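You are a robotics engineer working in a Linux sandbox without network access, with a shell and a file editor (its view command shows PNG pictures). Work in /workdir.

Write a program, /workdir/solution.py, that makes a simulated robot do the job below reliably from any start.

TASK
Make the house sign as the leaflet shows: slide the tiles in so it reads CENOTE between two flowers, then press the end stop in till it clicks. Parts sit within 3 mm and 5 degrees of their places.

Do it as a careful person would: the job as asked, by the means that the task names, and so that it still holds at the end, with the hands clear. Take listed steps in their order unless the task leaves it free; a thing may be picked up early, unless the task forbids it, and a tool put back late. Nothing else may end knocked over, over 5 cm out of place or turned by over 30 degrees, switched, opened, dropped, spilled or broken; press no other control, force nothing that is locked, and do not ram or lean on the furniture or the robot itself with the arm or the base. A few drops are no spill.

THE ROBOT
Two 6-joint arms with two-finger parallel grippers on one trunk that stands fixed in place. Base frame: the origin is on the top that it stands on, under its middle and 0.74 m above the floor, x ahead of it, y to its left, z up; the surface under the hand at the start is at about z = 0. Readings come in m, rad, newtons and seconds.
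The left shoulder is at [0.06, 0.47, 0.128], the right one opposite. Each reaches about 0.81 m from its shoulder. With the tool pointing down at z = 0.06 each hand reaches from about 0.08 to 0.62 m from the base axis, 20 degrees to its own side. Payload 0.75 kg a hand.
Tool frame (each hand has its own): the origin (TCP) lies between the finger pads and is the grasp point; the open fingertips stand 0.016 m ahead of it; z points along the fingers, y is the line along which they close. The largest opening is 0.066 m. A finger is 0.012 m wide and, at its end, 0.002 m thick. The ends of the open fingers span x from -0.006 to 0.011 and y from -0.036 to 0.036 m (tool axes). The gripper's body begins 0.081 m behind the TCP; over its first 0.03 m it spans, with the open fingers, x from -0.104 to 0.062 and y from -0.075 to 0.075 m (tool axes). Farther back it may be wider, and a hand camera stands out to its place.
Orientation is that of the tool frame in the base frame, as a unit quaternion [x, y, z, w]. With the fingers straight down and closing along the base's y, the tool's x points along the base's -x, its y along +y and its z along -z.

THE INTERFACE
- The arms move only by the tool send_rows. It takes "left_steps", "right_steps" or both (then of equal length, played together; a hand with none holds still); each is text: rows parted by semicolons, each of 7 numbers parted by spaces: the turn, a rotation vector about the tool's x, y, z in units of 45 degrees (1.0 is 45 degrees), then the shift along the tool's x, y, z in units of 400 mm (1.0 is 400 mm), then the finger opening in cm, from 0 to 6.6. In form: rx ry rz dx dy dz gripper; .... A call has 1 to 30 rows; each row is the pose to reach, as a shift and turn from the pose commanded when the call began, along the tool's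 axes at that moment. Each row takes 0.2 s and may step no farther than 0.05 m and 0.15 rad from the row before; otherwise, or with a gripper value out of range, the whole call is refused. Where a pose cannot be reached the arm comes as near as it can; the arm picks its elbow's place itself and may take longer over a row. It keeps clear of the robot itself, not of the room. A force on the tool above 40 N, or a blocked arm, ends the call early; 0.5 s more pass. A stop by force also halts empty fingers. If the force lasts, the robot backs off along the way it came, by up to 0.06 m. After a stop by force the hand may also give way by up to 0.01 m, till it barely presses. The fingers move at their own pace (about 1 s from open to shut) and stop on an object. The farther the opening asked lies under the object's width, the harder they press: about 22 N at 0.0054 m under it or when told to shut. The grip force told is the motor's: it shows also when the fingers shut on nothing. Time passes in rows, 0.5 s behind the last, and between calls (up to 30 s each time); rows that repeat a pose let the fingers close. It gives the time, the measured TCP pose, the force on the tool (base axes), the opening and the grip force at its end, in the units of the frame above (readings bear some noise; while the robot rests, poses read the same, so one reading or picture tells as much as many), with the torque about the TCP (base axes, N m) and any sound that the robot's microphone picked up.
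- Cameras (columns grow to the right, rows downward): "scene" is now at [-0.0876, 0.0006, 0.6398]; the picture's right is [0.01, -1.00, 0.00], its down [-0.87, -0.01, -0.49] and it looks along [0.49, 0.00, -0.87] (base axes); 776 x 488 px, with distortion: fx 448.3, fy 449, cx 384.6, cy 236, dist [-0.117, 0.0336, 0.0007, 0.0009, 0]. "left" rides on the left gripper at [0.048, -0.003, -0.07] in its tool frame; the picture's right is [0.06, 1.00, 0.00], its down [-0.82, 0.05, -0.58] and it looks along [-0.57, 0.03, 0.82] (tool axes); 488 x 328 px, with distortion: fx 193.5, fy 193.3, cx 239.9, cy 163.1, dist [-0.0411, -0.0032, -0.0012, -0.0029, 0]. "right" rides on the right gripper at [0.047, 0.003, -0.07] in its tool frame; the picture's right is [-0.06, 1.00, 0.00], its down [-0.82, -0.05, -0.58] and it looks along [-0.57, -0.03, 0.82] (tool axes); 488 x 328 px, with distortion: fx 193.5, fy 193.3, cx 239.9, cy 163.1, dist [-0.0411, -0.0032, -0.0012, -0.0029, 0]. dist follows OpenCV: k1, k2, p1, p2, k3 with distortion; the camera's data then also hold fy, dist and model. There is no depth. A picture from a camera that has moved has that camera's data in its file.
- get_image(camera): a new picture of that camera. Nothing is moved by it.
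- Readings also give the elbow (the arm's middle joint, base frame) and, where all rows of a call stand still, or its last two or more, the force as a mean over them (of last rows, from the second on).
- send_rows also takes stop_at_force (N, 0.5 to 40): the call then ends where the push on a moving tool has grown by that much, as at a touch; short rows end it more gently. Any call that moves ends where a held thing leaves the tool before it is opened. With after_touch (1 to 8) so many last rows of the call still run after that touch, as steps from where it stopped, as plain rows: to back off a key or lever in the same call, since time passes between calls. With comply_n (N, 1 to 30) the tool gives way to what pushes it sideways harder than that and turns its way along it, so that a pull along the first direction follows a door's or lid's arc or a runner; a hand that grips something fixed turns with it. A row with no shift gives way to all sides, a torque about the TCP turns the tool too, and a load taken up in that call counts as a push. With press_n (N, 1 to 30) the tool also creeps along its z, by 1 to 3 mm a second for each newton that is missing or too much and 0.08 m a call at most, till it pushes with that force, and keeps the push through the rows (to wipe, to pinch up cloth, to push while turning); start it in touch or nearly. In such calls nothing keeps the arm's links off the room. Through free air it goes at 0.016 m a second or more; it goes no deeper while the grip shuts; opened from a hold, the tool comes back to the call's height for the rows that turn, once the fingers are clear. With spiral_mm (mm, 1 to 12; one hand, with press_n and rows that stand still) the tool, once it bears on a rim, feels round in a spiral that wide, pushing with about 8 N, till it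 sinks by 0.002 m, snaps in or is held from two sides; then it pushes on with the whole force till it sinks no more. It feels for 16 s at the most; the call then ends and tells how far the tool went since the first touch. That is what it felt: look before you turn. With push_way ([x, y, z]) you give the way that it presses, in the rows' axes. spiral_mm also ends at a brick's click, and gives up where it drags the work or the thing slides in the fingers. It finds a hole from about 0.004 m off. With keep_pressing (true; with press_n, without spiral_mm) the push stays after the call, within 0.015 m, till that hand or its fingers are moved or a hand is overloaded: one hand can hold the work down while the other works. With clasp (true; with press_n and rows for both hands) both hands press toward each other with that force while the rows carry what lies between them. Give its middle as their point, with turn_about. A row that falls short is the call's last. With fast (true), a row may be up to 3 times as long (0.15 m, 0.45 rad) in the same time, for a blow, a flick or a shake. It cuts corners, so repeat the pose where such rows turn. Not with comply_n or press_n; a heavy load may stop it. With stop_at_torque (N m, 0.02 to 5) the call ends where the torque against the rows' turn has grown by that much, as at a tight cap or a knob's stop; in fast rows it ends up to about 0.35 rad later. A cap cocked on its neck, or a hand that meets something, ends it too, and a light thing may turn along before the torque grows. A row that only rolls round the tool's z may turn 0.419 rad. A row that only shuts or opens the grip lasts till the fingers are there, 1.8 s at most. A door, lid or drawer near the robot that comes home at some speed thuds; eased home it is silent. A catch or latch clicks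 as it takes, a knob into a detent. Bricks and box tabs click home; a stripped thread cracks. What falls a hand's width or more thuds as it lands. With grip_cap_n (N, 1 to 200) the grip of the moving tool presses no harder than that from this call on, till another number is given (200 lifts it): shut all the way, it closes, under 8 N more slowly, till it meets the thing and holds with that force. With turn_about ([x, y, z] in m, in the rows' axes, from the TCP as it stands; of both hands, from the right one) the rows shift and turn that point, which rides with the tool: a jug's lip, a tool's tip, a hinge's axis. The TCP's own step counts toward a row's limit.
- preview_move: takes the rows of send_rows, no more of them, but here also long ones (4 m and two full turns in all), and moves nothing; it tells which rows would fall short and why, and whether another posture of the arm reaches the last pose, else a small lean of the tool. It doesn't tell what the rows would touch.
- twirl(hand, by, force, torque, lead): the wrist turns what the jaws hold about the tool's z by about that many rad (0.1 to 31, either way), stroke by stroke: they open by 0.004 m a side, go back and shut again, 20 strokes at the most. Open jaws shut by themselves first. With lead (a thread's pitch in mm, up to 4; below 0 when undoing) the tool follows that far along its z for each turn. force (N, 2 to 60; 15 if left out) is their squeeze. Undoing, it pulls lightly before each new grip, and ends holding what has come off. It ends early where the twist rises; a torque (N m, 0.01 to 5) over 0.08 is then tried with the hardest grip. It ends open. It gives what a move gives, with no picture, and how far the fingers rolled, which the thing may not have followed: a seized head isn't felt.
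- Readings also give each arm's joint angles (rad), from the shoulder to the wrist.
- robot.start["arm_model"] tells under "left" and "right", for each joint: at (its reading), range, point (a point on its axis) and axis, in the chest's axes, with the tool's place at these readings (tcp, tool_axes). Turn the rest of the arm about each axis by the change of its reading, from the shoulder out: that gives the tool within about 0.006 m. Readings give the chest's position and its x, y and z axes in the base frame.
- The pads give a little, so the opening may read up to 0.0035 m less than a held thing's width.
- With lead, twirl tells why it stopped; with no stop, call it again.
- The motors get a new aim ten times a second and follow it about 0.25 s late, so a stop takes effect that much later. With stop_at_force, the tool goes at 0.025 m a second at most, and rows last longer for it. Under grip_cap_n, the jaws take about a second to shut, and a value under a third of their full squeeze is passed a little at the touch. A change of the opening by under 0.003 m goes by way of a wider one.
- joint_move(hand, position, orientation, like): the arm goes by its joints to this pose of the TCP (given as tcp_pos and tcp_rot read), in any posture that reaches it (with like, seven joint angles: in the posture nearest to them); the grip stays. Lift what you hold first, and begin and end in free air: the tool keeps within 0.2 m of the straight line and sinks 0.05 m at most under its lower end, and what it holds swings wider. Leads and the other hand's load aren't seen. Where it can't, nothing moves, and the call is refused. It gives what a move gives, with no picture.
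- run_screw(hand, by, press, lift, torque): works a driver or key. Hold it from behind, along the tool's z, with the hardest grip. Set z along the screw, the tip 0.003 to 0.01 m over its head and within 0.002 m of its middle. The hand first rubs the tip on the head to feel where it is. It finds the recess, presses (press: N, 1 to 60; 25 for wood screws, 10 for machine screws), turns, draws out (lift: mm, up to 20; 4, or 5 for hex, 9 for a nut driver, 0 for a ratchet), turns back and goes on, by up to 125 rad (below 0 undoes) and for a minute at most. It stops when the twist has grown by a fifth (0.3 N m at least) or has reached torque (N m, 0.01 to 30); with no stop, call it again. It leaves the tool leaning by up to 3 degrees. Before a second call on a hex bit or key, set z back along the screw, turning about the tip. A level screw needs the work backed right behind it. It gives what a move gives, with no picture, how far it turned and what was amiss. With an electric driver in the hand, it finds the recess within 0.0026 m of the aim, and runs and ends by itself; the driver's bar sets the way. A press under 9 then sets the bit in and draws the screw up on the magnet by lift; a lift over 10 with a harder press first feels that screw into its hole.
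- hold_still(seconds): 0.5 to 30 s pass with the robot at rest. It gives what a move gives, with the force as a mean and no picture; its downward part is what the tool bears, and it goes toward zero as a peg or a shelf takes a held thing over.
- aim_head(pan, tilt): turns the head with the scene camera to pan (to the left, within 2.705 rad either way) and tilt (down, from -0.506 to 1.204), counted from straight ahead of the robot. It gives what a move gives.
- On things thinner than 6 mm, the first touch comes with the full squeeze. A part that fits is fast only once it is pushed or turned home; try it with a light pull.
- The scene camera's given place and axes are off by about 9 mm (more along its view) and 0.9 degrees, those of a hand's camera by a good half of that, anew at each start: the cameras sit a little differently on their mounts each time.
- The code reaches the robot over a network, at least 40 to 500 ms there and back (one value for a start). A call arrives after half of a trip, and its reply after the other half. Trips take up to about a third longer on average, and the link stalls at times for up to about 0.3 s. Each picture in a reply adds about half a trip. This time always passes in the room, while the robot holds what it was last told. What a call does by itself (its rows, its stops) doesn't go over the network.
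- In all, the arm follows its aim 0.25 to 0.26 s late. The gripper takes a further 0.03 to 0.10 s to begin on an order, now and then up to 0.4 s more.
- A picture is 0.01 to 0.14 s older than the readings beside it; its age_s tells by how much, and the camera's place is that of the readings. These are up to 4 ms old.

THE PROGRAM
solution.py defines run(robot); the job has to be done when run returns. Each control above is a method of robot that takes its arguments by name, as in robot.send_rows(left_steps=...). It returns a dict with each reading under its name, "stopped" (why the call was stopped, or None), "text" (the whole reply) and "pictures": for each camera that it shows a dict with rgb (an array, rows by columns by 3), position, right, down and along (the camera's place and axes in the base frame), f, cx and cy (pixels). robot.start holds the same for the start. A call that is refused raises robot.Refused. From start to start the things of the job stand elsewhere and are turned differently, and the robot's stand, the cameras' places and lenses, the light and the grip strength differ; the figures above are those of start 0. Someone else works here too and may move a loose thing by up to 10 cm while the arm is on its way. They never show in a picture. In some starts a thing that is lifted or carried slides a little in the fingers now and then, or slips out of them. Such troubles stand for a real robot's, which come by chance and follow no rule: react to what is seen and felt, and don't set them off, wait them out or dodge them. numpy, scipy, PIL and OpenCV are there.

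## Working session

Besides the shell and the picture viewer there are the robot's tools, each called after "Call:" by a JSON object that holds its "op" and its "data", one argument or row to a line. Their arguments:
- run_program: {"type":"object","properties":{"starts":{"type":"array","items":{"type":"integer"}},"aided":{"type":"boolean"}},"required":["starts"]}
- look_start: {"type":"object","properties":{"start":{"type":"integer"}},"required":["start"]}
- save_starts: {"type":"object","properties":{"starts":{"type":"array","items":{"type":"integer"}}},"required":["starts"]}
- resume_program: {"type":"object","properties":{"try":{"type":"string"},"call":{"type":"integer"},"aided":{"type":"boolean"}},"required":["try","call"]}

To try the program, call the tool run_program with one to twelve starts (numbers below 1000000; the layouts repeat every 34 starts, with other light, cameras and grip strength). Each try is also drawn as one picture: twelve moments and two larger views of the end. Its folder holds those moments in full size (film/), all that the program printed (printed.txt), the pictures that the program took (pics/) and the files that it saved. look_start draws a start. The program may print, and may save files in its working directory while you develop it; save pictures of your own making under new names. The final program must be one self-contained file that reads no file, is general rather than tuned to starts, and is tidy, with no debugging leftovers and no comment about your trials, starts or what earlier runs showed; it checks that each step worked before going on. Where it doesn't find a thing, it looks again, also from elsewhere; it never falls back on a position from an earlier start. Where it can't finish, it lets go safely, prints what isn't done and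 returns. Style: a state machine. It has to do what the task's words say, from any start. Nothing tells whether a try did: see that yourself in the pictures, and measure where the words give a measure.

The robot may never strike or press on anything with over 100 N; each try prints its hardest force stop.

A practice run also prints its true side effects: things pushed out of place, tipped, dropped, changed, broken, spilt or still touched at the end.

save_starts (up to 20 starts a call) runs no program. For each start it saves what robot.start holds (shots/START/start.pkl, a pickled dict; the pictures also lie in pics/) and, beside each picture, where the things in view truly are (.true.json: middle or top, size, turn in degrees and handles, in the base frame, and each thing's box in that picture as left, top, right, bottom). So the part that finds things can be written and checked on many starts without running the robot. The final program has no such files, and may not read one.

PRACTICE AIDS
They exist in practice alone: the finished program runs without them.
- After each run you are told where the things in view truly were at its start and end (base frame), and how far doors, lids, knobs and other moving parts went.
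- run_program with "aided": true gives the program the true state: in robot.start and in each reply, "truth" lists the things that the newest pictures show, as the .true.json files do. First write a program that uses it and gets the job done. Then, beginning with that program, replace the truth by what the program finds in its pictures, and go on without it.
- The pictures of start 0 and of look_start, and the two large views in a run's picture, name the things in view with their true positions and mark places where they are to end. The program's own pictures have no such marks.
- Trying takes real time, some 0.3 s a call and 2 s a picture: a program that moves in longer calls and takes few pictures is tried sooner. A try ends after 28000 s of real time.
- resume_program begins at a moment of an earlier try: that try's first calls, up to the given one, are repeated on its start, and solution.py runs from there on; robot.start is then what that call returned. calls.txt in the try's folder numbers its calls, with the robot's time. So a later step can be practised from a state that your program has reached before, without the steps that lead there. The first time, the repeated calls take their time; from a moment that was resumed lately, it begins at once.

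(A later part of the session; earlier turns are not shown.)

Call:
{"op": "run_program", "data": {
  "starts": [124,127,130,133,136,139,142,145],
  "aided": true
}}

```text
start 124: the program ran to its end; ended at 1045 s after 439 calls; force stops 0; side effects: none; picture: runs/033_start124/film.png
truly, at the start (base frame, m): iron sign frame middle [0.187, -0.08, 0.01], turned -103.0 degrees; flower tile middle [0.397, -0.163, 0.012], turned -84.0 degrees; letter tile middle [0.454, 0.06, 0.016], turned -95.0 degrees; letter tile middle [0.516, -0.328, 0.012], turned 76.0 degrees; letter tile middle [0.341, 0.292, 0.004], turned -123.0 degrees; letter tile middle [0.455, -0.09, 0.016], turned -90.0 degrees; letter tile middle [0.477, 0.17, 0.015], turned 93.0 degrees; letter tile middle [0.457, -0.021, 0.016], turned -87.0 degrees; flower tile middle [0.459, -0.233, 0.016], turned -92.0 degrees; end stop middle [0.349, -0.412, 0.007], turned -55.0 degrees; leaflet middle [0.659, 0.083, 0.133], turned -88.0 degrees
truly, at the end (base frame, m): iron sign frame middle [0.187, -0.079, 0.01], turned -103.0 degrees; flower tile middle [0.144, -0.211, 0.014], turned -103.0 degrees; letter tile middle [0.209, 0.069, 0.014], turned -103.0 degrees; letter tile middle [0.198, 0.023, 0.014], turned -103.0 degrees; letter tile middle [0.187, -0.024, 0.014], turned -103.0 degrees; letter tile middle [0.177, -0.071, 0.014], turned -103.0 degrees; letter tile middle [0.166, -0.118, 0.014], turned -103.0 degrees; letter tile middle [0.155, -0.165, 0.014], turned -103.0 degrees; flower tile middle [0.219, 0.116, 0.014], turned -103.0 degrees; end stop middle [0.137, -0.243, 0.015], turned -103.0 degrees
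lay_tile: stopped in row 9 (right hand): the held thing left the tool; the commanded pose is now the measured 
lay_tile: stopped in row 13 (right hand): the held thing left the tool; the commanded pose is now the measured
Done: the sign reads CENOTE between two flowers and the end stop has clicked home.

start 127: the program ran to its end; ended at 1680 s after 716 calls; force stops 0; side effects: none; picture: runs/033_start127/film.png
truly, at the start (base frame, m): iron sign frame middle [0.161, -0.096, 0.01], turned 93.0 degrees; flower tile middle [0.429, -0.207, 0.015], turned -90.0 degrees; letter tile middle [0.405, 0.023, 0.016], turned -90.0 degrees; letter tile middle [0.405, -0.38, 0.016], turned 90.0 degrees; letter tile middle [0.531, 0.063, 0.004], turned -89.0 degrees; letter tile middle [0.402, -0.142, 0.016], turned -92.0 degrees; letter tile middle [0.405, 0.1, 0.016], turned 90.0 degrees; letter tile middle [0.403, -0.045, 0.016], turned -88.0 degrees; flower tile middle [0.462, -0.301, 0.012], turned -84.0 degrees; end stop middle [0.244, -0.386, 0.007], turned 62.0 degrees; leaflet middle [0.639, -0.193, 0.133], turned -89.0 degrees
truly, at the end (base frame, m): iron sign frame middle [0.159, -0.101, 0.01], turned 94.0 degrees; flower tile middle [0.186, -0.298, 0.014], turned 94.0 degrees; letter tile middle [0.182, -0.25, 0.014], turned 94.0 degrees; letter tile middle [0.179, -0.202, 0.014], turned 94.0 degrees; letter tile middle [0.175, -0.154, 0.014], turned 94.0 degrees; letter tile middle [0.172, -0.106, 0.014], turned 94.0 degrees; letter tile middle [0.168, -0.058, 0.014], turned 94.0 degrees; letter tile middle [0.165, -0.01, 0.014], turned 94.0 degrees; flower tile middle [0.161, 0.038, 0.014], turned 94.0 degrees; end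 stop middle [0.16, 0.071, 0.015], turned 94.0 degrees
lay_tile: stopped in row 14 (left hand): the held thing left the tool; the commanded pose is now the measured 
pass_tile: stopped in row 13 (right hand): the held thing left the tool; the commanded pose is now the measure
lay_tile: stopped in row 9 (left hand): the held thing left the tool; the commanded pose is now the measured o
fetch_tile: tile O is not where it was
lay_tile: stopped in row 9 (left hand): the held thing left the tool; the commanded pose is now the measured o
fetch_stop: the fingers do not hold the part
fetch_stop: the fingers do not hold the part
fetch_stop: the fingers do not hold the part
fetch_stop: the fingers do not hold the part
insert_stop: the fingers do not hold the part
insert_stop: stopped in row 1 (right hand): the held thing left the tool; the commanded pose is now the measur
Done: the sign reads CENOTE between two flowers and the end stop has clicked home.

start 130: the program ran to its end; ended at 1089 s after 475 calls; force stops 0; side effects: none; picture: runs/033_start130/film.png
truly, at the start (base frame, m): iron sign frame middle [0.205, 0.156, 0.01], turned 77.0 degrees; flower tile middle [0.402, -0.115, 0.016], turned -96.0 degrees; letter tile middle [0.404, 0.105, 0.016], turned -89.0 degrees; letter tile middle [0.398, -0.274, 0.016], turned 93.0 degrees; letter tile middle [0.52, 0.237, 0.004], turned -98.0 degrees; letter tile middle [0.411, -0.036, 0.016], turned -95.0 degrees; letter tile middle [0.403, 0.193, 0.016], turned 86.0 degrees; letter tile middle [0.399, 0.035, 0.016], turned -92.0 degrees; flower tile middle [0.396, -0.193, 0.016], turned -90.0 degrees; end stop middle [0.311, -0.392, 0.013], turned -102.0 degrees; leaflet middle [0.586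, -0.086, 0.133], turned -87.0 degrees
truly, at the end (base frame, m): iron sign frame middle [0.205, 0.154, 0.01], turned 77.0 degrees; flower tile middle [0.25, 0.285, 0.014], turned 77.0 degrees; letter tile middle [0.182, 0.005, 0.014], turned 77.0 degrees; letter tile middle [0.239, 0.238, 0.014], turned 77.0 degrees; letter tile middle [0.205, 0.098, 0.014], turned 77.0 degrees; letter tile middle [0.217, 0.145, 0.014], turned 77.0 degrees; letter tile middle [0.228, 0.191, 0.014], turned 77.0 degrees; letter tile middle [0.194, 0.052, 0.014], turned 77.0 degrees; flower tile middle [0.171, -0.042, 0.014], turned 77.0 degrees; end stop middle [0.257, 0.317, 0.015], turned 77.0 degrees
Done: the sign reads CENOTE between two flowers and the end stop has clicked home.

start 133: the program ran to its end; ended at 982 s after 405 calls; force stops 0; side effects: none; picture: runs/033_start133/film.png
truly, at the start (base frame, m): iron sign frame middle [0.203, 0.064, 0.01], turned 71.0 degrees; flower tile middle [0.409, -0.108, 0.016], turned -89.0 degrees; letter tile middle [0.406, 0.124, 0.016], turned -87.0 degrees; letter tile middle [0.412, -0.268, 0.016], turned 90.0 degrees; letter tile middle [0.405, 0.28, 0.016], turned -90.0 degrees; letter tile middle [0.405, -0.04, 0.016], turned -90.0 degrees; letter tile middle [0.41, 0.203, 0.016], turned 86.0 degrees; letter tile middle [0.405, 0.038, 0.016], turned -87.0 degrees; flower tile middle [0.477, -0.2, 0.011], turned -90.0 degrees; end stop middle [0.226, -0.221, 0.013], turned -176.0 degrees; leaflet middle [0.599, 0.088, 0.133], turned -82.0 degrees
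truly, at the end (base frame, m): iron sign frame middle [0.204, 0.063, 0.01], turned 70.0 degrees; flower tile middle [0.149, -0.128, 0.014], turned 70.0 degrees; letter tile middle [0.166, -0.083, 0.014], turned 70.0 degrees; letter tile middle [0.247, 0.143, 0.014], turned 70.0 degrees; letter tile middle [0.198, 0.007, 0.014], turned 70.0 degrees; letter tile middle [0.214, 0.053, 0.014], turned 70.0 degrees; letter tile middle [0.231, 0.098, 0.014], turned 70.0 degrees; letter tile middle [0.182, -0.038, 0.014], turned 70.0 degrees; flower tile middle [0.263, 0.188, 0.014], turned 70.0 degrees; end stop middle [0.273, 0.22, 0.015], turned -110.0 degrees
Done: the sign reads CENOTE between two flowers and the end stop has clicked home.

start 136: the program ran to its end; ended at 1200 s after 471 calls; force stops 0; side effects: none; picture: runs/033_start136/film.png
truly, at the start (base frame, m): iron sign frame middle [0.22, 0.114, 0.01], turned -102.0 degrees; flower tile middle [0.41, -0.121, 0.016], turned -85.0 degrees; letter tile middle [0.405, 0.12, 0.016], turned -90.0 degrees; letter tile middle [0.404, -0.271, 0.016], turned 97.0 degrees; letter tile middle [0.405, 0.283, 0.016], turned -85.0 degrees; letter tile middle [0.405, -0.04, 0.016], turned -90.0 degrees; letter tile middle [0.41, 0.201, 0.016], turned 91.0 degrees; letter tile middle [0.406, 0.033, 0.016], turned -85.0 degrees; flower tile middle [0.428, -0.194, 0.015], turned -90.0 degrees; end stop middle [0.25, -0.33, 0.017], turned -90.0 degrees; leaflet middle [0.612, -0.042, 0.133], turned -96.0 degrees
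truly, at the end (base frame, m): iron sign frame middle [0.22, 0.114, 0.01], turned -102.0 degrees; flower tile middle [0.25, 0.311, 0.014], turned -102.0 degrees; letter tile middle [0.24, 0.264, 0.014], turned -102.0 degrees; letter tile middle [0.23, 0.217, 0.014], turned -102.0 degrees; letter tile middle [0.22, 0.17, 0.014], turned -102.0 degrees; letter tile middle [0.209, 0.123, 0.014], turned -102.0 degrees; letter tile middle [0.199, 0.076, 0.014], turned -102.0 degrees; letter tile middle [0.189, 0.029, 0.014], turned -102.0 degrees; flower tile middle [0.178, -0.018, 0.014], turned -102.0 degrees; end stop middle [0.172, -0.05, 0.015], turned -103.0 degrees
Done: the sign reads CENOTE between two flowers and the end stop has clicked home.

start 139: the program ran to its end; ended at 1259 s after 502 calls; force stops 0; side effects: none; picture: runs/033_start139/film.png
truly, at the start (base frame, m): iron sign frame middle [0.195, 0.04, 0.01], turned 73.0 degrees; flower tile middle [0.405, -0.12, 0.016], turned -90.0 degrees; letter tile middle [0.411, 0.136, 0.016], turned -90.0 degrees; letter tile middle [0.402, -0.28, 0.016], turned 83.0 degrees; letter tile middle [0.405, 0.28, 0.016], turned -90.0 degrees; letter tile middle [0.399, -0.035, 0.016], turned -92.0 degrees; letter tile middle [0.405, 0.2, 0.016], turned 90.0 degrees; letter tile middle [0.403, 0.053, 0.016], turned -84.0 degrees; flower tile middle [0.403, -0.191, 0.016], turned -99.0 degrees; end stop middle [0.25, -0.33, 0.017], turned -90.0 degrees; leaflet middle [0.6, 0.028, 0.133], turned -85.0 degrees
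truly, at the end (base frame, m): iron sign frame middle [0.195, 0.04, 0.01], turned 73.0 degrees; flower tile middle [0.146, -0.153, 0.014], turned 73.0 degrees; letter tile middle [0.161, -0.107, 0.014], turned 73.0 degrees; letter tile middle [0.176, -0.061, 0.014], turned 73.0 degrees; letter tile middle [0.19, -0.015, 0.014], turned 73.0 degrees; letter tile middle [0.205, 0.03, 0.014], turned 73.0 degrees; letter tile middle [0.22, 0.076, 0.014], turned 73.0 degrees; letter tile middle [0.234, 0.122, 0.014], turned 73.0 degrees; flower tile middle [0.248, 0.168, 0.014], turned 73.0 degrees; end stop middle [0.258, 0.199, 0.015], turned 73.0 degrees
lay_tile: the part is not between the fingers
push_tile: the tile does not lie in the channel
Done: the sign reads CENOTE between two flowers and the end stop has clicked home.

start 142: the program ran to its end; ended at 1266 s after 543 calls; force stops 0; side effects: none; picture: runs/033_start142/film.png
truly, at the start (base frame, m): iron sign frame middle [0.22, -0.093, 0.01], turned -104.0 degrees; flower tile middle [0.408, -0.169, 0.016], turned -94.0 degrees; letter tile middle [0.405, 0.07, 0.016], turned -90.0 degrees; letter tile middle [0.405, -0.33, 0.016], turned 90.0 degrees; letter tile middle [0.273, 0.237, 0.004], turned -84.0 degrees; letter tile middle [0.41, -0.088, 0.016], turned -92.0 degrees; letter tile middle [0.407, 0.136, 0.016], turned 91.0 degrees; letter tile middle [0.405, -0.01, 0.016], turned -90.0 degrees; flower tile middle [0.405, -0.25, 0.016], turned -90.0 degrees; end stop middle [0.25, -0.38, 0.017], turned -90.0 degrees; leaflet middle [0.586, -0.02, 0.133], turned -92.0 degrees
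truly, at the end (base frame, m): iron sign frame middle [0.221, -0.092, 0.01], turned -104.0 degrees; flower tile middle [0.256, 0.103, 0.014], turned -104.0 degrees; letter tile middle [0.244, 0.056, 0.014], turned -104.0 degrees; letter tile middle [0.233, 0.01, 0.014], turned -104.0 degrees; letter tile middle [0.221, -0.037, 0.014], turned -104.0 degrees; letter tile middle [0.21, -0.083, 0.014], turned -104.0 degrees; letter tile middle [0.198, -0.13, 0.014], turned -104.0 degrees; letter tile middle [0.187, -0.177, 0.014], turned -104.0 degrees; flower tile middle [0.176, -0.223, 0.014], turned -104.0 degrees; end stop middle [0.167, -0.255, 0.015], turned 76.0 degrees
pass_tile: stopped in row 8 (left hand): the held thing left the tool; the commanded pose is now the measured 
lay_tile: stopped in row 10 (right hand): the held thing left the tool; the commanded pose is now the measured
lay_tile: stopped in row 9 (right hand): the held thing left the tool; the commanded pose is now the measured 
Done: the sign reads CENOTE between two flowers and the end stop has clicked home.

start 145: the program ran to its end; ended at 1364 s after 523 calls; force stops 0; side effects: none; picture: runs/033_start145/film.png
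truly, at the start (base frame, m): iron sign frame middle [0.211, -0.066, 0.01], turned -91.0 degrees; flower tile middle [0.358, -0.23, 0.016], turned -97.0 degrees; letter tile middle [0.357, 0.014, 0.016], turned -96.0 degrees; letter tile middle [0.355, -0.38, 0.016], turned 90.0 degrees; letter tile middle [0.352, 0.188, 0.016], turned -78.0 degrees; letter tile middle [0.349, -0.128, 0.016], turned -88.0 degrees; letter tile middle [0.355, 0.104, 0.016], turned 83.0 degrees; letter tile middle [0.361, -0.057, 0.016], turned -90.0 degrees; flower tile middle [0.352, -0.31, 0.016], turned -93.0 degrees; end stop middle [0.195, -0.362, 0.013], turned 162.0 degrees; leaflet middle [0.556, -0.099, 0.133], turned -85.0 degrees
truly, at the end (base frame, m): iron sign frame middle [0.212, -0.065, 0.01], turned -91.0 degrees; flower tile middle [0.201, 0.133, 0.014], turned -91.0 degrees; letter tile middle [0.201, 0.085, 0.014], turned -91.0 degrees; letter tile middle [0.199, -0.155, 0.014], turned -91.0 degrees; letter tile middle [0.2, -0.011, 0.014], turned -91.0 degrees; letter tile middle [0.2, -0.059, 0.014], turned -91.0 degrees; letter tile middle [0.199, -0.107, 0.014], turned -91.0 degrees; letter tile middle [0.201, 0.037, 0.014], turned -91.0 degrees; flower tile middle [0.198, -0.203, 0.014], turned -91.0 degrees; end stop middle [0.198, -0.236, 0.015], turned 90.0 degrees
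fetch_stop: the right arm fell short of its goal
fetch_stop: the right arm fell short of its goal
fetch_stop: the right arm fell short of its goal
fetch_stop: the right arm fell short of its goal
Done: the sign reads CENOTE between two flowers and the end stop has clicked home.
```

```bash
cd /workdir && grep -n "inspect_stop" runs/033_start127/notes.txt | head -1; awk '/== inspect_stop/{f=1} f' runs/033_start127/notes.txt | grep -v "in line\|stage\|frame {\|^$" | cut -c1-170 | head -130
```

```text
694:[458] == inspect_stop 8 left 1042.80
[458] == inspect_stop 8 left 1042.80
[460] stop [ 234.81 -383.08    6.96  -46.12   81.09   45.68] [-1.   -0.01  0.  ] [-1.8   1.4  -0.02]
[460] == fetch_stop 8 right 1059.80
[460] plan stop 8.14 right 1 50.00 45 [ 296. -364.   17.   -0.   -0.  -90.]
[462] again 0.9746377 [-0.11 -1.57  0.    0.25  0.58 -0.24]
[467] grasp miss [ 0.03 -0.03  0.74] -0.70
[468] gripped 47.20 26.80
[470] held stop 0.9893223 [-0.44  0.04  0.06 -0.47  1.17  0.05]
[470] held stop 0.98935366 [-0.66  0.04  0.05 -0.44  0.07  0.06]
[470] held 0.98935366 [-0.66  0.04  0.05 -0.44  0.07  0.06]
[470] == rest_stop 8 right 1078.20
[471] release end stop [-434.1   -80.39   50.12   22.23   87.93  -67.13]
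[472] TROUBLE r
[472] == recover 8 right 1082.50
[472] == survey 8 right 1082.50
[474] survey 8 [164.5   77.96  10.42   0.     0.    91.72] 
end stop [ 284.92 -341.66   19.01   -0.03    0.15 -156.32]
[474] == choose 8 right 1086.10
[474] == inspect_stop 8 right 1086.10
[476] stop [ 286.81 -347.16   18.93   -0.5    -0.88 -153.68] [0.01 0.01 1.  ] [ 1.89 -5.5  -0.08]
[476] == fetch_stop 8 right 1103.00
[476] plan stop 0.93 right 2 0.00 2 [164.5   77.96  19.42   0.     0.   -88.28]
[478] again 0.9693026 [-4.    5.74 -0.16  0.22 -0.34 -0.83]
[483] grasp miss [-0.09  0.13  1.17] -2.70
[484] gripped 5.60 6.20
[484] TROUBLE the fingers do not hold the part
[484] == recover 8 right 1120.40
[485] == survey 8 right 1121.30
[487] survey 8 [164.65  77.88  10.44   0.     0.    91.67] 
end stop [ 285.25 -341.39   19.01   -0.21    0.21 -156.25]
[487] == choose 8 right 1126.90
[487] == inspect_stop 8 right 1126.90
[489] stop [ 286.73 -347.06   18.96   -1.03   -0.58 -154.08] [0.01 0.   1.  ] [ 1.48 -5.67 -0.05]
[489] == fetch_stop 8 right 1146.70
[489] plan stop 1.42 right 0 0.00 1 [164.65  77.88  19.44   0.     0.    91.67]
[491] again 0.94239944 [-4.37  0.03 -0.13 -0.08  0.32 -1.01]
[496] grasp miss [-0.03 -0.29  0.78] -2.00
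[497] gripped 5.50 6.80
[497] TROUBLE the fingers do not hold the part
[497] == recover 8 right 1163.10
[498] == survey 8 right 1164.10
[500] survey 8 [164.54  78.    10.48   0.     0.    91.68] 
end stop [ 284.25 -341.41   19.01   -0.05    0.09 -156.7 ]
[500] == choose 8 right 1168.20
[500] == inspect_stop 8 right 1168.20
[502] stop [ 287.39 -350.05   18.96   -0.5    -0.81 -155.19] [0.01 0.01 1.  ] [ 3.14 -8.64 -0.04]
[502] == fetch_stop 8 right 1186.70
[502] plan stop 1.70 right 0 0.00 1 [164.54  78.    19.48   0.     0.    91.68]
[504] again 0.9412092 [-4.53 -2.75 -0.04  0.16  0.65 -0.4 ]
[509] grasp miss [ 0.07 -1.05  0.85] -2.00
[510] gripped 5.50 7.40
[510] TROUBLE the fingers do not hold the part
[510] == recover 8 right 1204.60
[511] == survey 8 right 1205.60
[513] survey 8 [164.5   77.98  10.51   0.     0.    91.68] 
end stop [ 284.28 -341.98   19.      0.02    0.01 -158.58]
[513] == choose 8 right 1209.80
[513] == inspect_stop 8 right 1209.80
[515] stop [ 286.74 -350.56   18.97   -0.8    -0.73 -155.86] [0.01 0.01 1.  ] [ 2.47 -8.58 -0.03]
[515] == fetch_stop 8 right 1227.60
[515] plan stop 2.10 right 2 0.00 1 [164.5   77.98  19.51   0.     0.    91.68]
[517] again 0.96765447 [-4.32  2.72 -0.14  0.35 -0.32  0.45]
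[522] grasp miss [-0.03  0.51  0.74] -0.90
[523] gripped 5.40 7.00
[523] TROUBLE the fingers do not hold the part
[523] == recover 8 right 1244.30
[524] == survey 8 right 1245.30
[526] survey 8 [164.41  78.03  10.52   0.     0.    91.71] 
end stop [ 282.87 -342.08   19.01   -0.1     0.11 -156.66]
[526] == choose 8 right 1250.90
[526] == inspect_stop 8 right 1250.90
[528] stop [ 291.86 -350.52   18.89    0.79    0.77 -156.13] [-0.01 -0.01  1.  ] [ 8.99 -8.43 -0.11]
[528] == fetch_stop 8 right 1273.20
[528] plan stop 2.02 right 0 0.00 1 [164.41  78.03  19.52   0.     0.    91.71]
[531] again 0.9490262 [ 1.02 -4.47 -0.17  0.24 -0.08  0.24]
[536] grasp miss [ 0.07 -1.17  1.47] -2.80
[537] grasp miss [ 0.31 -1.47  1.96] -4.60
[538] grasp miss [-0.06 -0.54  1.35] -3.60
[540] gripped 12.80 23.80
[542] held stop 0.9792652 [  0.13   0.33  -2.22 -15.6    0.06   0.13]
[542] held 0.9792652 [  0.13   0.33  -2.22 -15.6    0.06   0.13]
[542] == insert_stop 8 right 1299.60
[544] TROUBLE the fingers do not hold the part
[544] == recover 8 right 1309.80
[546] == survey 8 right 1311.90
[549] survey 8 [164.44  77.96  10.49   0.     0.    91.7 ] 
end stop [156.32  94.71  19.    -0.01   0.06 -87.51]
[549] == choose 8 right 1319.80
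[549] == inspect_stop 8 right 1319.80
[551] stop [156.66  91.74  18.92   0.14   0.16 -88.83] [-0. -0.  1.] [ 0.34 -2.97 -0.08]
[551] == fetch_stop 8 left 1338.70
[551] plan stop 1.55 left 0 -10.00 2 [164.44  77.96  19.49   0.     0.   -88.3 ]
[553] again 0.98445135 [ 0.05 -0.77 -0.11 -0.46 -0.11 -0.4 ]
[558] grasp miss [-1.11  0.85  0.21] -1.70
[559] gripped 13.20 28.80
[561] held stop 0.9968431 [ 0.14  0.79  0.43 -1.31  0.02  0.13]
[561] held stop 0.99671876 [ 0.14  0.83  0.12 -0.04  0.02  0.15]
[561] held 0.99671876 [0. 0. 0. 0. 0. 0.]
[561] == insert_stop 8 left 1358.50
[563] held stop 0.9960716 [ 0.15  0.77  0.52 -1.15  0.02  0.08]
[563] held stop 0.9960045 [ 0.14  0.82  0.23 -0.03  0.02  0.09]
[563] held 0.9960045 [0. 0. 0. 0. 0. 0.]
[563] landmark 0.85 [-1.99  0.    1.29  0.    0.    0.4 ]
[565] held stop 0.99598104 [ 0.21  0.78  0.22 -0.84  0.01  0.12]
[565] held stop 0.99588925 [ 0.2   0.85 -0.05 -0.03  0.01  0.11]
[565] held 0.99588925 [0. 0. 0. 0. 0. 0.]
[565] refined [ 0.23 -0.16  0.04  0.    0.   -0.1 ]
[566] above [ 0.12 -0.37 10.15  0.01 -0.06 -0.23]
[568] down [ 0.38  0.1   1.45  0.13 -0.19 -0.04]
[571] == check_stop 8 left 1371.00
[574] landmark 0.68 [-0.03  0.08  1.16  0.    0.   -0.07]
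[574] check 0.9867472 [ 0.28 -0.79  1.02  0.28 -0.09  0.45] False
[574] == press_stop 8 left 1373.60
[577] pressed 0.00 7.25 [-2.45  0.2  26.3 ] [2.7, -1.9, 8.0] False
[578] pressed 3.00 7.08 [-3.35  0.03 26.11] [0.0, 0.1, 12.0] False
[579] == fetch_stop 8 left 1383.40
[579] plan stop 1.51 left 2 0.00 2 [164.26  75.3   19.56   0.     0.   -88.15]
[581] again 0.9644102 [-1.39  0.43 -0.1  -0.05 -0.07  0.1 ]
[586] grasp miss [0.27 1.1  0.58] -1.00
[587] gripped 13.20 28.80
[589] held stop 0.9864145 [-0.14 -1.38 -1.8  14.77 -0.01  0.08]
[589] held 0.9864145 [0. 0. 0. 0. 0. 0.]
[589] == insert_stop 8 left 1398.40
[592] held stop 0.98613346 [ 0.01 -1.28 -1.76 15.46 -0.03 -0.09]
[592] held 0.98613346 [0. 0. 0. 0. 0. 0.]
[592] landmark 0.81 [ 1.45 -2.96  0.66  0.    0.   -0.11]
[594] held stop 0.98263305 [ 0.1  -1.26 -1.55 16.49  0.01 -0.07]
[594] held 0.98263305 [0. 0. 0. 0. 0. 0.]
[594] refined [ 0.11 -0.02 -0.23  0.    0.    0.02]
[595] above [ 0.05 -0.1  11.   -0.05 -0.08  0.19]
```

```bash
cd /workdir && awk '/== inspect_stop/{f=1} f' runs/033_start145/notes.txt | grep -v "in line\|stage\|frame {\|^$" | cut -c1-330 | head -100; grep -c "free_part" runs/033_*/notes.txt
```

```text
[371] == inspect_stop 8 right 882.10
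[373] stop [ 172.08 -367.29    7.01 -118.07   19.18  116.94] [-1.    0.   -0.01] [0.69 0.8  0.01]
[373] == fetch_stop 8 right 901.70
[373] == free_part 8 right 901.70
[380] dragged [72.44 19.41  0.  ] [77.8  21.07  0.59] 11.80
[382] == survey 8 right 924.90
[384] survey 8 [ 193.8  -236.51   10.77   -0.     -0.    -91.02] 
end stop [ 248.92 -346.22    7.   -117.83   18.02  117.99]
[384] == choose 8 right 928.70
[384] == inspect_stop 8 right 928.70
[386] stop [ 248.64 -346.29    7.04 -116.83   19.85  116.79] [-1. -0. -0.] [-0.27 -0.07  0.04]
[386] == fetch_stop 8 right 955.50
[386] plan stop 10.01 right 1 50.00 33 [ 296. -488.   17.    0.    0.   90.]
[389] again 0.97944987 [-0.06  0.74  0.9  -2.64 -0.26  0.18]
[390] TEXT None ["right hand out of reach, approached as far as the arm can: row 3 (row 3: the arm would meet the robot's body; short by 0.004 m and 0.017 rad)"]
[390] TROUBLE the right arm fell short of its goal
[390] == recover 8 right 968.80
[392] == survey 8 right 971.10
[395] survey 8 [ 193.31 -236.53   10.83   -0.     -0.    -91.15] 
end stop [ 248.93 -346.36    6.99 -117.86   17.87  118.11]
[395] == choose 8 right 978.80
[395] == inspect_stop 8 right 978.80
[397] stop [ 248.75 -346.02    7.04 -117.6    18.41  117.34] [-1. -0. -0.] [-0.18  0.34  0.05]
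[397] == fetch_stop 8 right 1007.30
[397] plan stop 10.85 right 1 50.00 33 [ 296. -488.   17.    0.    0.   90.]
[400] again 0.9797411 [-0.08  1.07  0.77 -1.04 -0.06  0.31]
[401] TEXT None ["right hand out of reach, approached as far as the arm can: row 3 (row 3: the arm would meet the robot's body; short by 0.007 m and 0.0 rad)"]
[401] TROUBLE the right arm fell short of its goal
[401] == recover 8 right 1020.30
[403] == survey 8 right 1022.60
[406] survey 8 [ 193.92 -236.51   10.84   -0.     -0.    -90.99] 
end stop [ 248.89 -346.33    6.99 -118.03   17.67  118.21]
[406] == choose 8 right 1030.30
[406] == inspect_stop 8 right 1030.30
[408] stop [ 248.96 -346.74    7.03 -118.04   18.25  117.14] [-1.   -0.   -0.01] [ 0.06 -0.4   0.04]
[408] == fetch_stop 8 right 1053.80
[408] plan stop 11.56 right 1 50.00 33 [ 296. -488.   17.    0.    0.   90.]
[410] again 0.9818014 [-0.08  0.44  1.41 -0.81 -0.1   0.19]
[411] TEXT None ["right hand out of reach, approached as far as the arm can: row 2 (row 2: the arm would meet the robot's body; short by 0.003 m and 0.0 rad)"]
[411] TROUBLE the right arm fell short of its goal
[411] == recover 8 right 1064.70
[413] == survey 8 right 1067.00
[416] survey 8 [ 193.65 -236.49   10.8    -0.     -0.    -91.07] 
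end stop [ 248.97 -346.18    7.   -118.11   17.54  118.31]
[416] == choose 8 right 1074.70
[416] == inspect_stop 8 right 1074.70
[418] stop [ 247.83 -346.05    6.97 -117.31   18.37  117.78] [-1. -0.  0.] [-1.13  0.13 -0.02]
[418] == fetch_stop 8 right 1099.90
[418] plan stop 11.81 right 1 50.00 31 [ 296. -488.   17.    0.    0.   60.]
[421] again 0.98251504 [-0.08  0.97  0.11 -0.41 -0.21  0.43]
[422] TEXT None ["right hand out of reach, approached as far as the arm can: row 3 (row 3: the arm would meet the robot's body; short by 0.003 m and 0.0 rad)"]
[422] TROUBLE the right arm fell short of its goal
[422] == recover 8 right 1115.60
[424] == survey 8 right 1117.80
[427] survey 8 [ 193.48 -236.42   10.79   -0.     -0.    -91.13] 
end stop [ 248.91 -346.2     6.99 -117.79   18.03  117.94]
[427] == choose 8 right 1125.60
[427] == inspect_stop 8 right 1125.60
[429] stop [ 249.13 -346.26    7.   -118.12   19.31  116.94] [-1.    0.   -0.01] [ 0.22 -0.06  0.01]
[429] == fetch_stop 8 right 1149.90
[429] plan stop 13.03 right 1 50.00 31 [ 296. -488.   17.    0.    0.   60.]
[431] again 0.9820952 [-0.1   0.72  1.   -0.57 -0.44  0.57]
[436] grasp miss [-0.7  -0.02  0.62] -0.60
[437] gripped 46.70 20.00
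[439] held stop 0.99499893 [0.43 0.07 1.37 0.09 1.75 0.05]
[439] held stop 0.99477863 [0.11 0.07 1.37 0.09 0.11 0.05]
[439] held 0.99477863 [0.11 0.07 1.37 0.09 0.11 0.05]
[439] == rest_stop 8 right 1172.40
[440] release end stop [ 61.2   73.78  46.88  82.14  59.39 -80.5 ]
[442] TROUBLE r
[442] == recover 8 right 1178.30
[442] == survey 8 right 1178.30
[445] survey 8 [ 194.04 -236.4    10.91   -0.     -0.    -91.01] 
end stop [ 266.69 -299.35    6.99 -117.82   17.85  118.15]
[445] == choose 8 right 1186.20
[445] == inspect_stop 8 right 1186.20
[447] stop [ 266.92 -299.83    7.03 -118.48   17.7   117.45] [-1.   -0.   -0.01] [ 0.23 -0.48  0.04]
[447] == fetch_stop 8 right 1210.50
[447] plan stop 15.76 right 3 -90.00 48 [ 296.   -488.      7.     46.72   80.93  -46.72]
[449] again 0.975705 [-0.12 -0.14  0.57 -0.    0.08  0.73]
[454] grasp miss [-1.46  1.64  0.32] -0.60
[456] gripped 47.10 19.70
[458] held stop 0.99802065 [ 0.09  0.11  0.45  0.19 -2.02 -0.02]
[458] held stop 0.99762547 [ 0.31  0.11  0.47  0.21 -0.16 -0.02]
[458] held 0.99762547 [0. 0. 0. 0. 0. 0.]
[458] == rest_stop 8 right 1231.40
[460] held stop 0.99507314 [ 0.   -0.11  0.6   0.18 -2.39 -0.04]
[460] held stop 0.9944774 [ 0.2  -0.1   0.67  0.16 -0.17 -0.02]
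[460] held 0.9944774 [ 0.2  -0.1   0.67  0.16 -0.17 -0.02]
[464] down [ 0.35  0.81  1.08  0.1  -0.22  0.07]
[467] == inspect_stop 8 right 1250.50
[470] stop [ 297.66 -487.66    6.93   45.88   81.29  -45.66] [-1.  0. -0.] [0.32 0.87 0.18]
[470] == fetch_stop 8 right 1260.70
[470] plan stop 9.78 right 1 50.00 31 [ 300. -492.   17.    0.    0.   60.]
[472] again 0.98719466 [-0.04  0.29  1.07  1.21 -0.23  0.11]
[477] grasp miss [-0.11  1.04 -0.68] -1.20
[479] gripped 46.90 20.20
[481] held stop 0.99271125 [ 0.08  0.1   0.05 -0.    2.37  0.06]
[481] held stop 0.9925881 [-0.37  0.06  0.04 -0.05  0.1   0.06]
[481] held 0.9925881 [-0.37  0.06  0.04 -0.05  0.1   0.06]
runs/033_start124/notes.txt:0
runs/033_start127/notes.txt:0
runs/033_start130/notes.txt:1
runs/033_start133/notes.txt:0
runs/033_start136/notes.txt:1
runs/033_start139/notes.txt:1
runs/033_start142/notes.txt:0
runs/033_start145/notes.txt:1
```

```bash
cd /workdir && cat mont.py | head -30; ls runs/033_start127/pics | sed -n 1,400p | tr '\n' ' ' | tail -c 1500; cat src/p45_stop.py
```

```text
import sys, cv2, numpy as np
run=sys.argv[1]; names=sys.argv[2].split(','); cols=int(sys.argv[3]) if len(sys.argv)>3 else 3
ims=[]
for n in names:
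    im=cv2.imread(f'runs/{run}/pics/{n}.png'); im=cv2.resize(im,(488,328))
    cv2.putText(im,n,(4,16),cv2.FONT_HERSHEY_SIMPLEX,0.55,(0,255,255),2); ims.append(im)
while len(ims)%cols: ims.append(np.zeros_like(ims[0]))
cv2.imwrite('v/m.png',np.vstack([np.hstack(ims[i:i+cols]) for i in range(0,len(ims),cols)]))
 483_left.json 483_left.png 491_left.json 491_left.png 500_left.json 500_left.png 502_scene.json 502_scene.png 504_right.json 504_right.png 506_right.json 506_right.png 514_right.json 514_right.png 518_scene.json 518_scene.png 520_right.json 520_right.png 522_right.json 522_right.png 531_scene.json 531_scene.png 533_right.json 533_right.png 535_right.json 535_right.png 544_scene.json 544_scene.png 546_right.json 546_right.png 548_right.json 548_right.png 557_scene.json 557_scene.png 559_right.json 559_right.png 561_right.json 561_right.png 570_scene.json 570_scene.png 572_right.json 572_right.png 575_right.json 575_right.png 586_right.json 586_right.png 594_scene.json 594_scene.png 596_left.json 596_left.png 598_left.json 598_left.png 606_left.json 606_left.png 608_left.json 608_left.png 610_left.json 610_left.png 619_left.json 619_left.png 626_left.json 626_left.png 635_left.json 635_left.png 638_left.json 638_left.png 640_left.json 640_left.png 652_right.json 652_right.png 654_right.json 654_right.png 664_right.json 664_right.png 666_right.json 666_right.png 668_right.json 668_right.png 680_left.json 680_left.png 689_right.json 689_right.png 698_right.json 698_right.png 707_scene.json 707_scene.png 709_left.json 709_left.png 711_left.json 711_left.png 719_left.json 719_left.png 721_left.json 721_left.png 731_left.json 731_left.png 737_right.json 737_right.png 748_right.json 748_right.png 751_right.json 751_right.png 753_right.json 753_right.png 764_right.json 764_right.png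 

# ---------------------------------------------------------------- the end stop
# Its pose is that of its body's middle: x across its thickness, y along it, z away from the tongue.

def box(*ranges):
    return np.array(list(itertools.product(*ranges))) * MM


STOP_BODY = np.r_[box((-6.8, 6.8), (-22.4, 22.4), (-7.6, 7.9)), box((-5.7, 5.7), (-23.5, 23.5), (-7.6, 7.9)),
                  box((-5.7, 5.7), (-22.4, 22.4), (-8.7, 9))]
STOP_TONGUE = np.r_[box((-2.3, 2.3), (-15, 15), (-15.5, -8)), box((-1.3, 1.3), (-14, 14), (-17,))]
STOP_CORNERS = np.r_[STOP_BODY, STOP_TONGUE]
STOP_SIZE, TONGUE_DEPTH = np.array([14, 48, 18]) * MM, 8 * MM
STANDING, LYING = shift(z=17 * MM), shift(z=7 * MM) @ spin(y=np.pi / 2)
UPSIDE_DOWN, ON_END = shift(z=9 * MM) @ spin(y=np.pi), shift(z=24 * MM) @ spin(x=np.pi / 2)
SEATED = shift(z=9 * MM)


def brassiness(view):
    """One on brass, nothing on wood and iron."""
    yellow = np.log((view.rgb[..., :2].min(-1) + 8) / (view.rgb[..., 2] + 8))
    return np.clip((yellow - np.clip(np.median(yellow), 0.15, 0.3) - 0.1) / 0.3, 0, 1)


def outside_stop(view, stop, pixels):
    """How many pixels each lies outside the stop's silhouette."""
    distances = []
    for corners in (STOP_BODY, STOP_TONGUE):
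        hull = cv2.convexHull(view.project(apply(stop, corners)).astype(np.float32))[:, 0]
        normals = (np.roll(hull, -1, 0) - hull)[:, ::-1] * (1, -1)
        normals = normals / (np.linalg.norm(normals, axis=1)[:, None] + 1e-9)
        distances.append((pixels @ normals.T - (hull * normals).sum(1)).max(1))
    return np.minimum(*distances)


def fit_stop(view, brass, guess, spread):
    """Aligns the stop's silhouette, which may look a little swollen, with the brass in a picture.

    The spread is along and about the guess's axes. Gives the pose, the likeness (to 1) and the share in view.
    """
    stop, swell, stiffness = guess, 0.0, np.diag(1 / np.r_[spread, 1] ** 2)
    pixel = view.pixel_size(guess[:3, 3])
    for blur in np.maximum(np.array([4, 1.5, 0.5]) * MM / pixel, 0.8):
        outline = view.project(apply(stop, STOP_CORNERS))
        low = np.maximum(outline.min(0) - 3 * blur - 3, 0).astype(int)
        high = np.minimum(outline.max(0) + 3 * blur + 4, brass.shape[::-1]).astype(int)
        if (high - low < 5).any():
            return stop, 0.0, 0.0
        stride = max(1, int(blur))
        window = np.s_[low[1]:high[1]:stride, low[0]:high[0]:stride]
        pixels = np.moveaxis(np.mgrid[window][::-1], 0, -1)
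        clear = view.clear[window] > 0

        def smooth(image):
            return blurred_within(image.astype(np.float32), clear, blur / stride)[clear]

        def drawn(step):
            outside = outside_stop(view, nudged(stop, step[:6]), pixels.reshape(-1, 2)).reshape(clear.shape)
            return smooth(np.clip(0.5 + (swell + step[6] - outside) / (1.5 * stride), 0, 1))

        seen = smooth(cv2.blur(brass, (stride, stride))[window])
        steps = blur * np.repeat([0.2 * pixel, 10 * pixel, 0.2], (3, 3, 1))
        for _ in range(6):
            wanted = drawn(np.zeros(7))
            if wanted.sum() < 5:
                return stop, 0.0, 0.0
            slopes = np.stack([drawn(step) - wanted for step in np.diag(steps)], 1) / steps
            weights = np.full(len(seen), 0.15 * stride ** 2 / blur ** 2)
            step = robust_step(slopes, seen - wanted, weights, 0.4, stiffness, np.r_[step_between(stop, guess), -swell])
            stop, swell = nudged(stop, step[:6]), swell + step[6]
            if np.linalg.norm(step / steps) < 0.3:
                break
    near = outside_stop(view, stop, pixels[clear]) < 4 * MM / pixel
    likeness = 1 - ((seen - wanted)[near] ** 2).sum() / (wanted ** 2).sum()
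    return stop, likeness, wanted.sum() * stride ** 2 / max(cv2.contourArea(cv2.convexHull(outline.astype(np.float32))), 1)


def resting_spread(stop, reach):
    """The freedoms, in its own axes, of a stop that rests on something level."""
    return np.ravel([(reach, reach, 0.3 * MM), (DEG, DEG, 40 * DEG)] @ np.abs(stop[:3, :3]))


def find_stop(view, frame, area):
    """The end stop's pose within an area, however it rests there, or None."""
    brass = brassiness(view)
    points = view.top_down(area, 15 * MM, 2 * MM)[0]
    seen, clear = view.sample(points, brass)
    blobs, count = ndimage.label(ndimage.binary_opening((seen > 0.6) & clear, iterations=2))
    fits = []
    for blob in (points[blobs == number] for number in range(1, count + 1)):
        if not 80 < len(blob) < 700:
            continue
        x, y = np.linalg.eigh(np.cov(blob[:, :2].T))[1][:, 0]
        middle = blob.mean(0)
        grounds = [0]
        if over_frame(frame, middle):
            grounds.append(FLOOR + TILE_THICKNESS * (apply(inverse(frame), middle)[0] < LIP_END))
        for attitude, turns, doubt in ((shift(z=2 * MM) @ STANDING, (0, 40, -40), 0), (LYING, (0, 180, 40, 220, -40, 140), 0),
                                       (UPSIDE_DOWN, (0,), 0.05), (ON_END, (0, 90, 180, 270), 0.02)):
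            for ground, turned in itertools.product(grounds, turns):
                guess = flat_pose(*middle[:2], ground, np.arctan2(y, x) + turned * DEG) @ attitude
                stop, likeness, share = fit_stop(view, brass, guess, resting_spread(guess, 0.02))
                if likeness > 0.85 and share > 0.5:
                    fits.append((likeness - doubt, stop))
    return max(fits, key=lambda fit: fit[0])[1] if fits else None


def find_room(view, frame, loose):
    """A grid of points on the table, and how far each lies from anything on it but the loose parts with these corners."""
    points, colours, clear = view.top_down(TABLE, 5 * MM, 4 * MM)
    warm, light = ndimage.median_filter(warmth(colours), 3), np.log(colours.mean(2) + 8)
    taken = (abs(warm - np.median(warm[clear])) > 0.15) | (light - ndimage.median_filter(light, 25) > 0.2)
    for corners in loose:
        hide(view, corners, 2)
    shown, framed = view.top_down(TABLE, 5 * MM, 4 * MM)[2], over_frame(frame, points)
    # The rack's rails run along y, and go on behind a part that hides a stretch of them.
    rails = ndimage.binary_closing(taken & shown & ~over_frame(frame, points, 10 * MM), np.ones((1, 41)))
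    return points, 4 * MM * ndimage.distance_transform_edt(clear & ~np.where(shown, taken, rails) & ~framed)
```

```bash
cd /workdir && python3 mont.py 033_start127 518_scene,520_right,522_right,535_right,548_right,561_right,572_right,575_right,586_right 3
```

```text
(no output)
```

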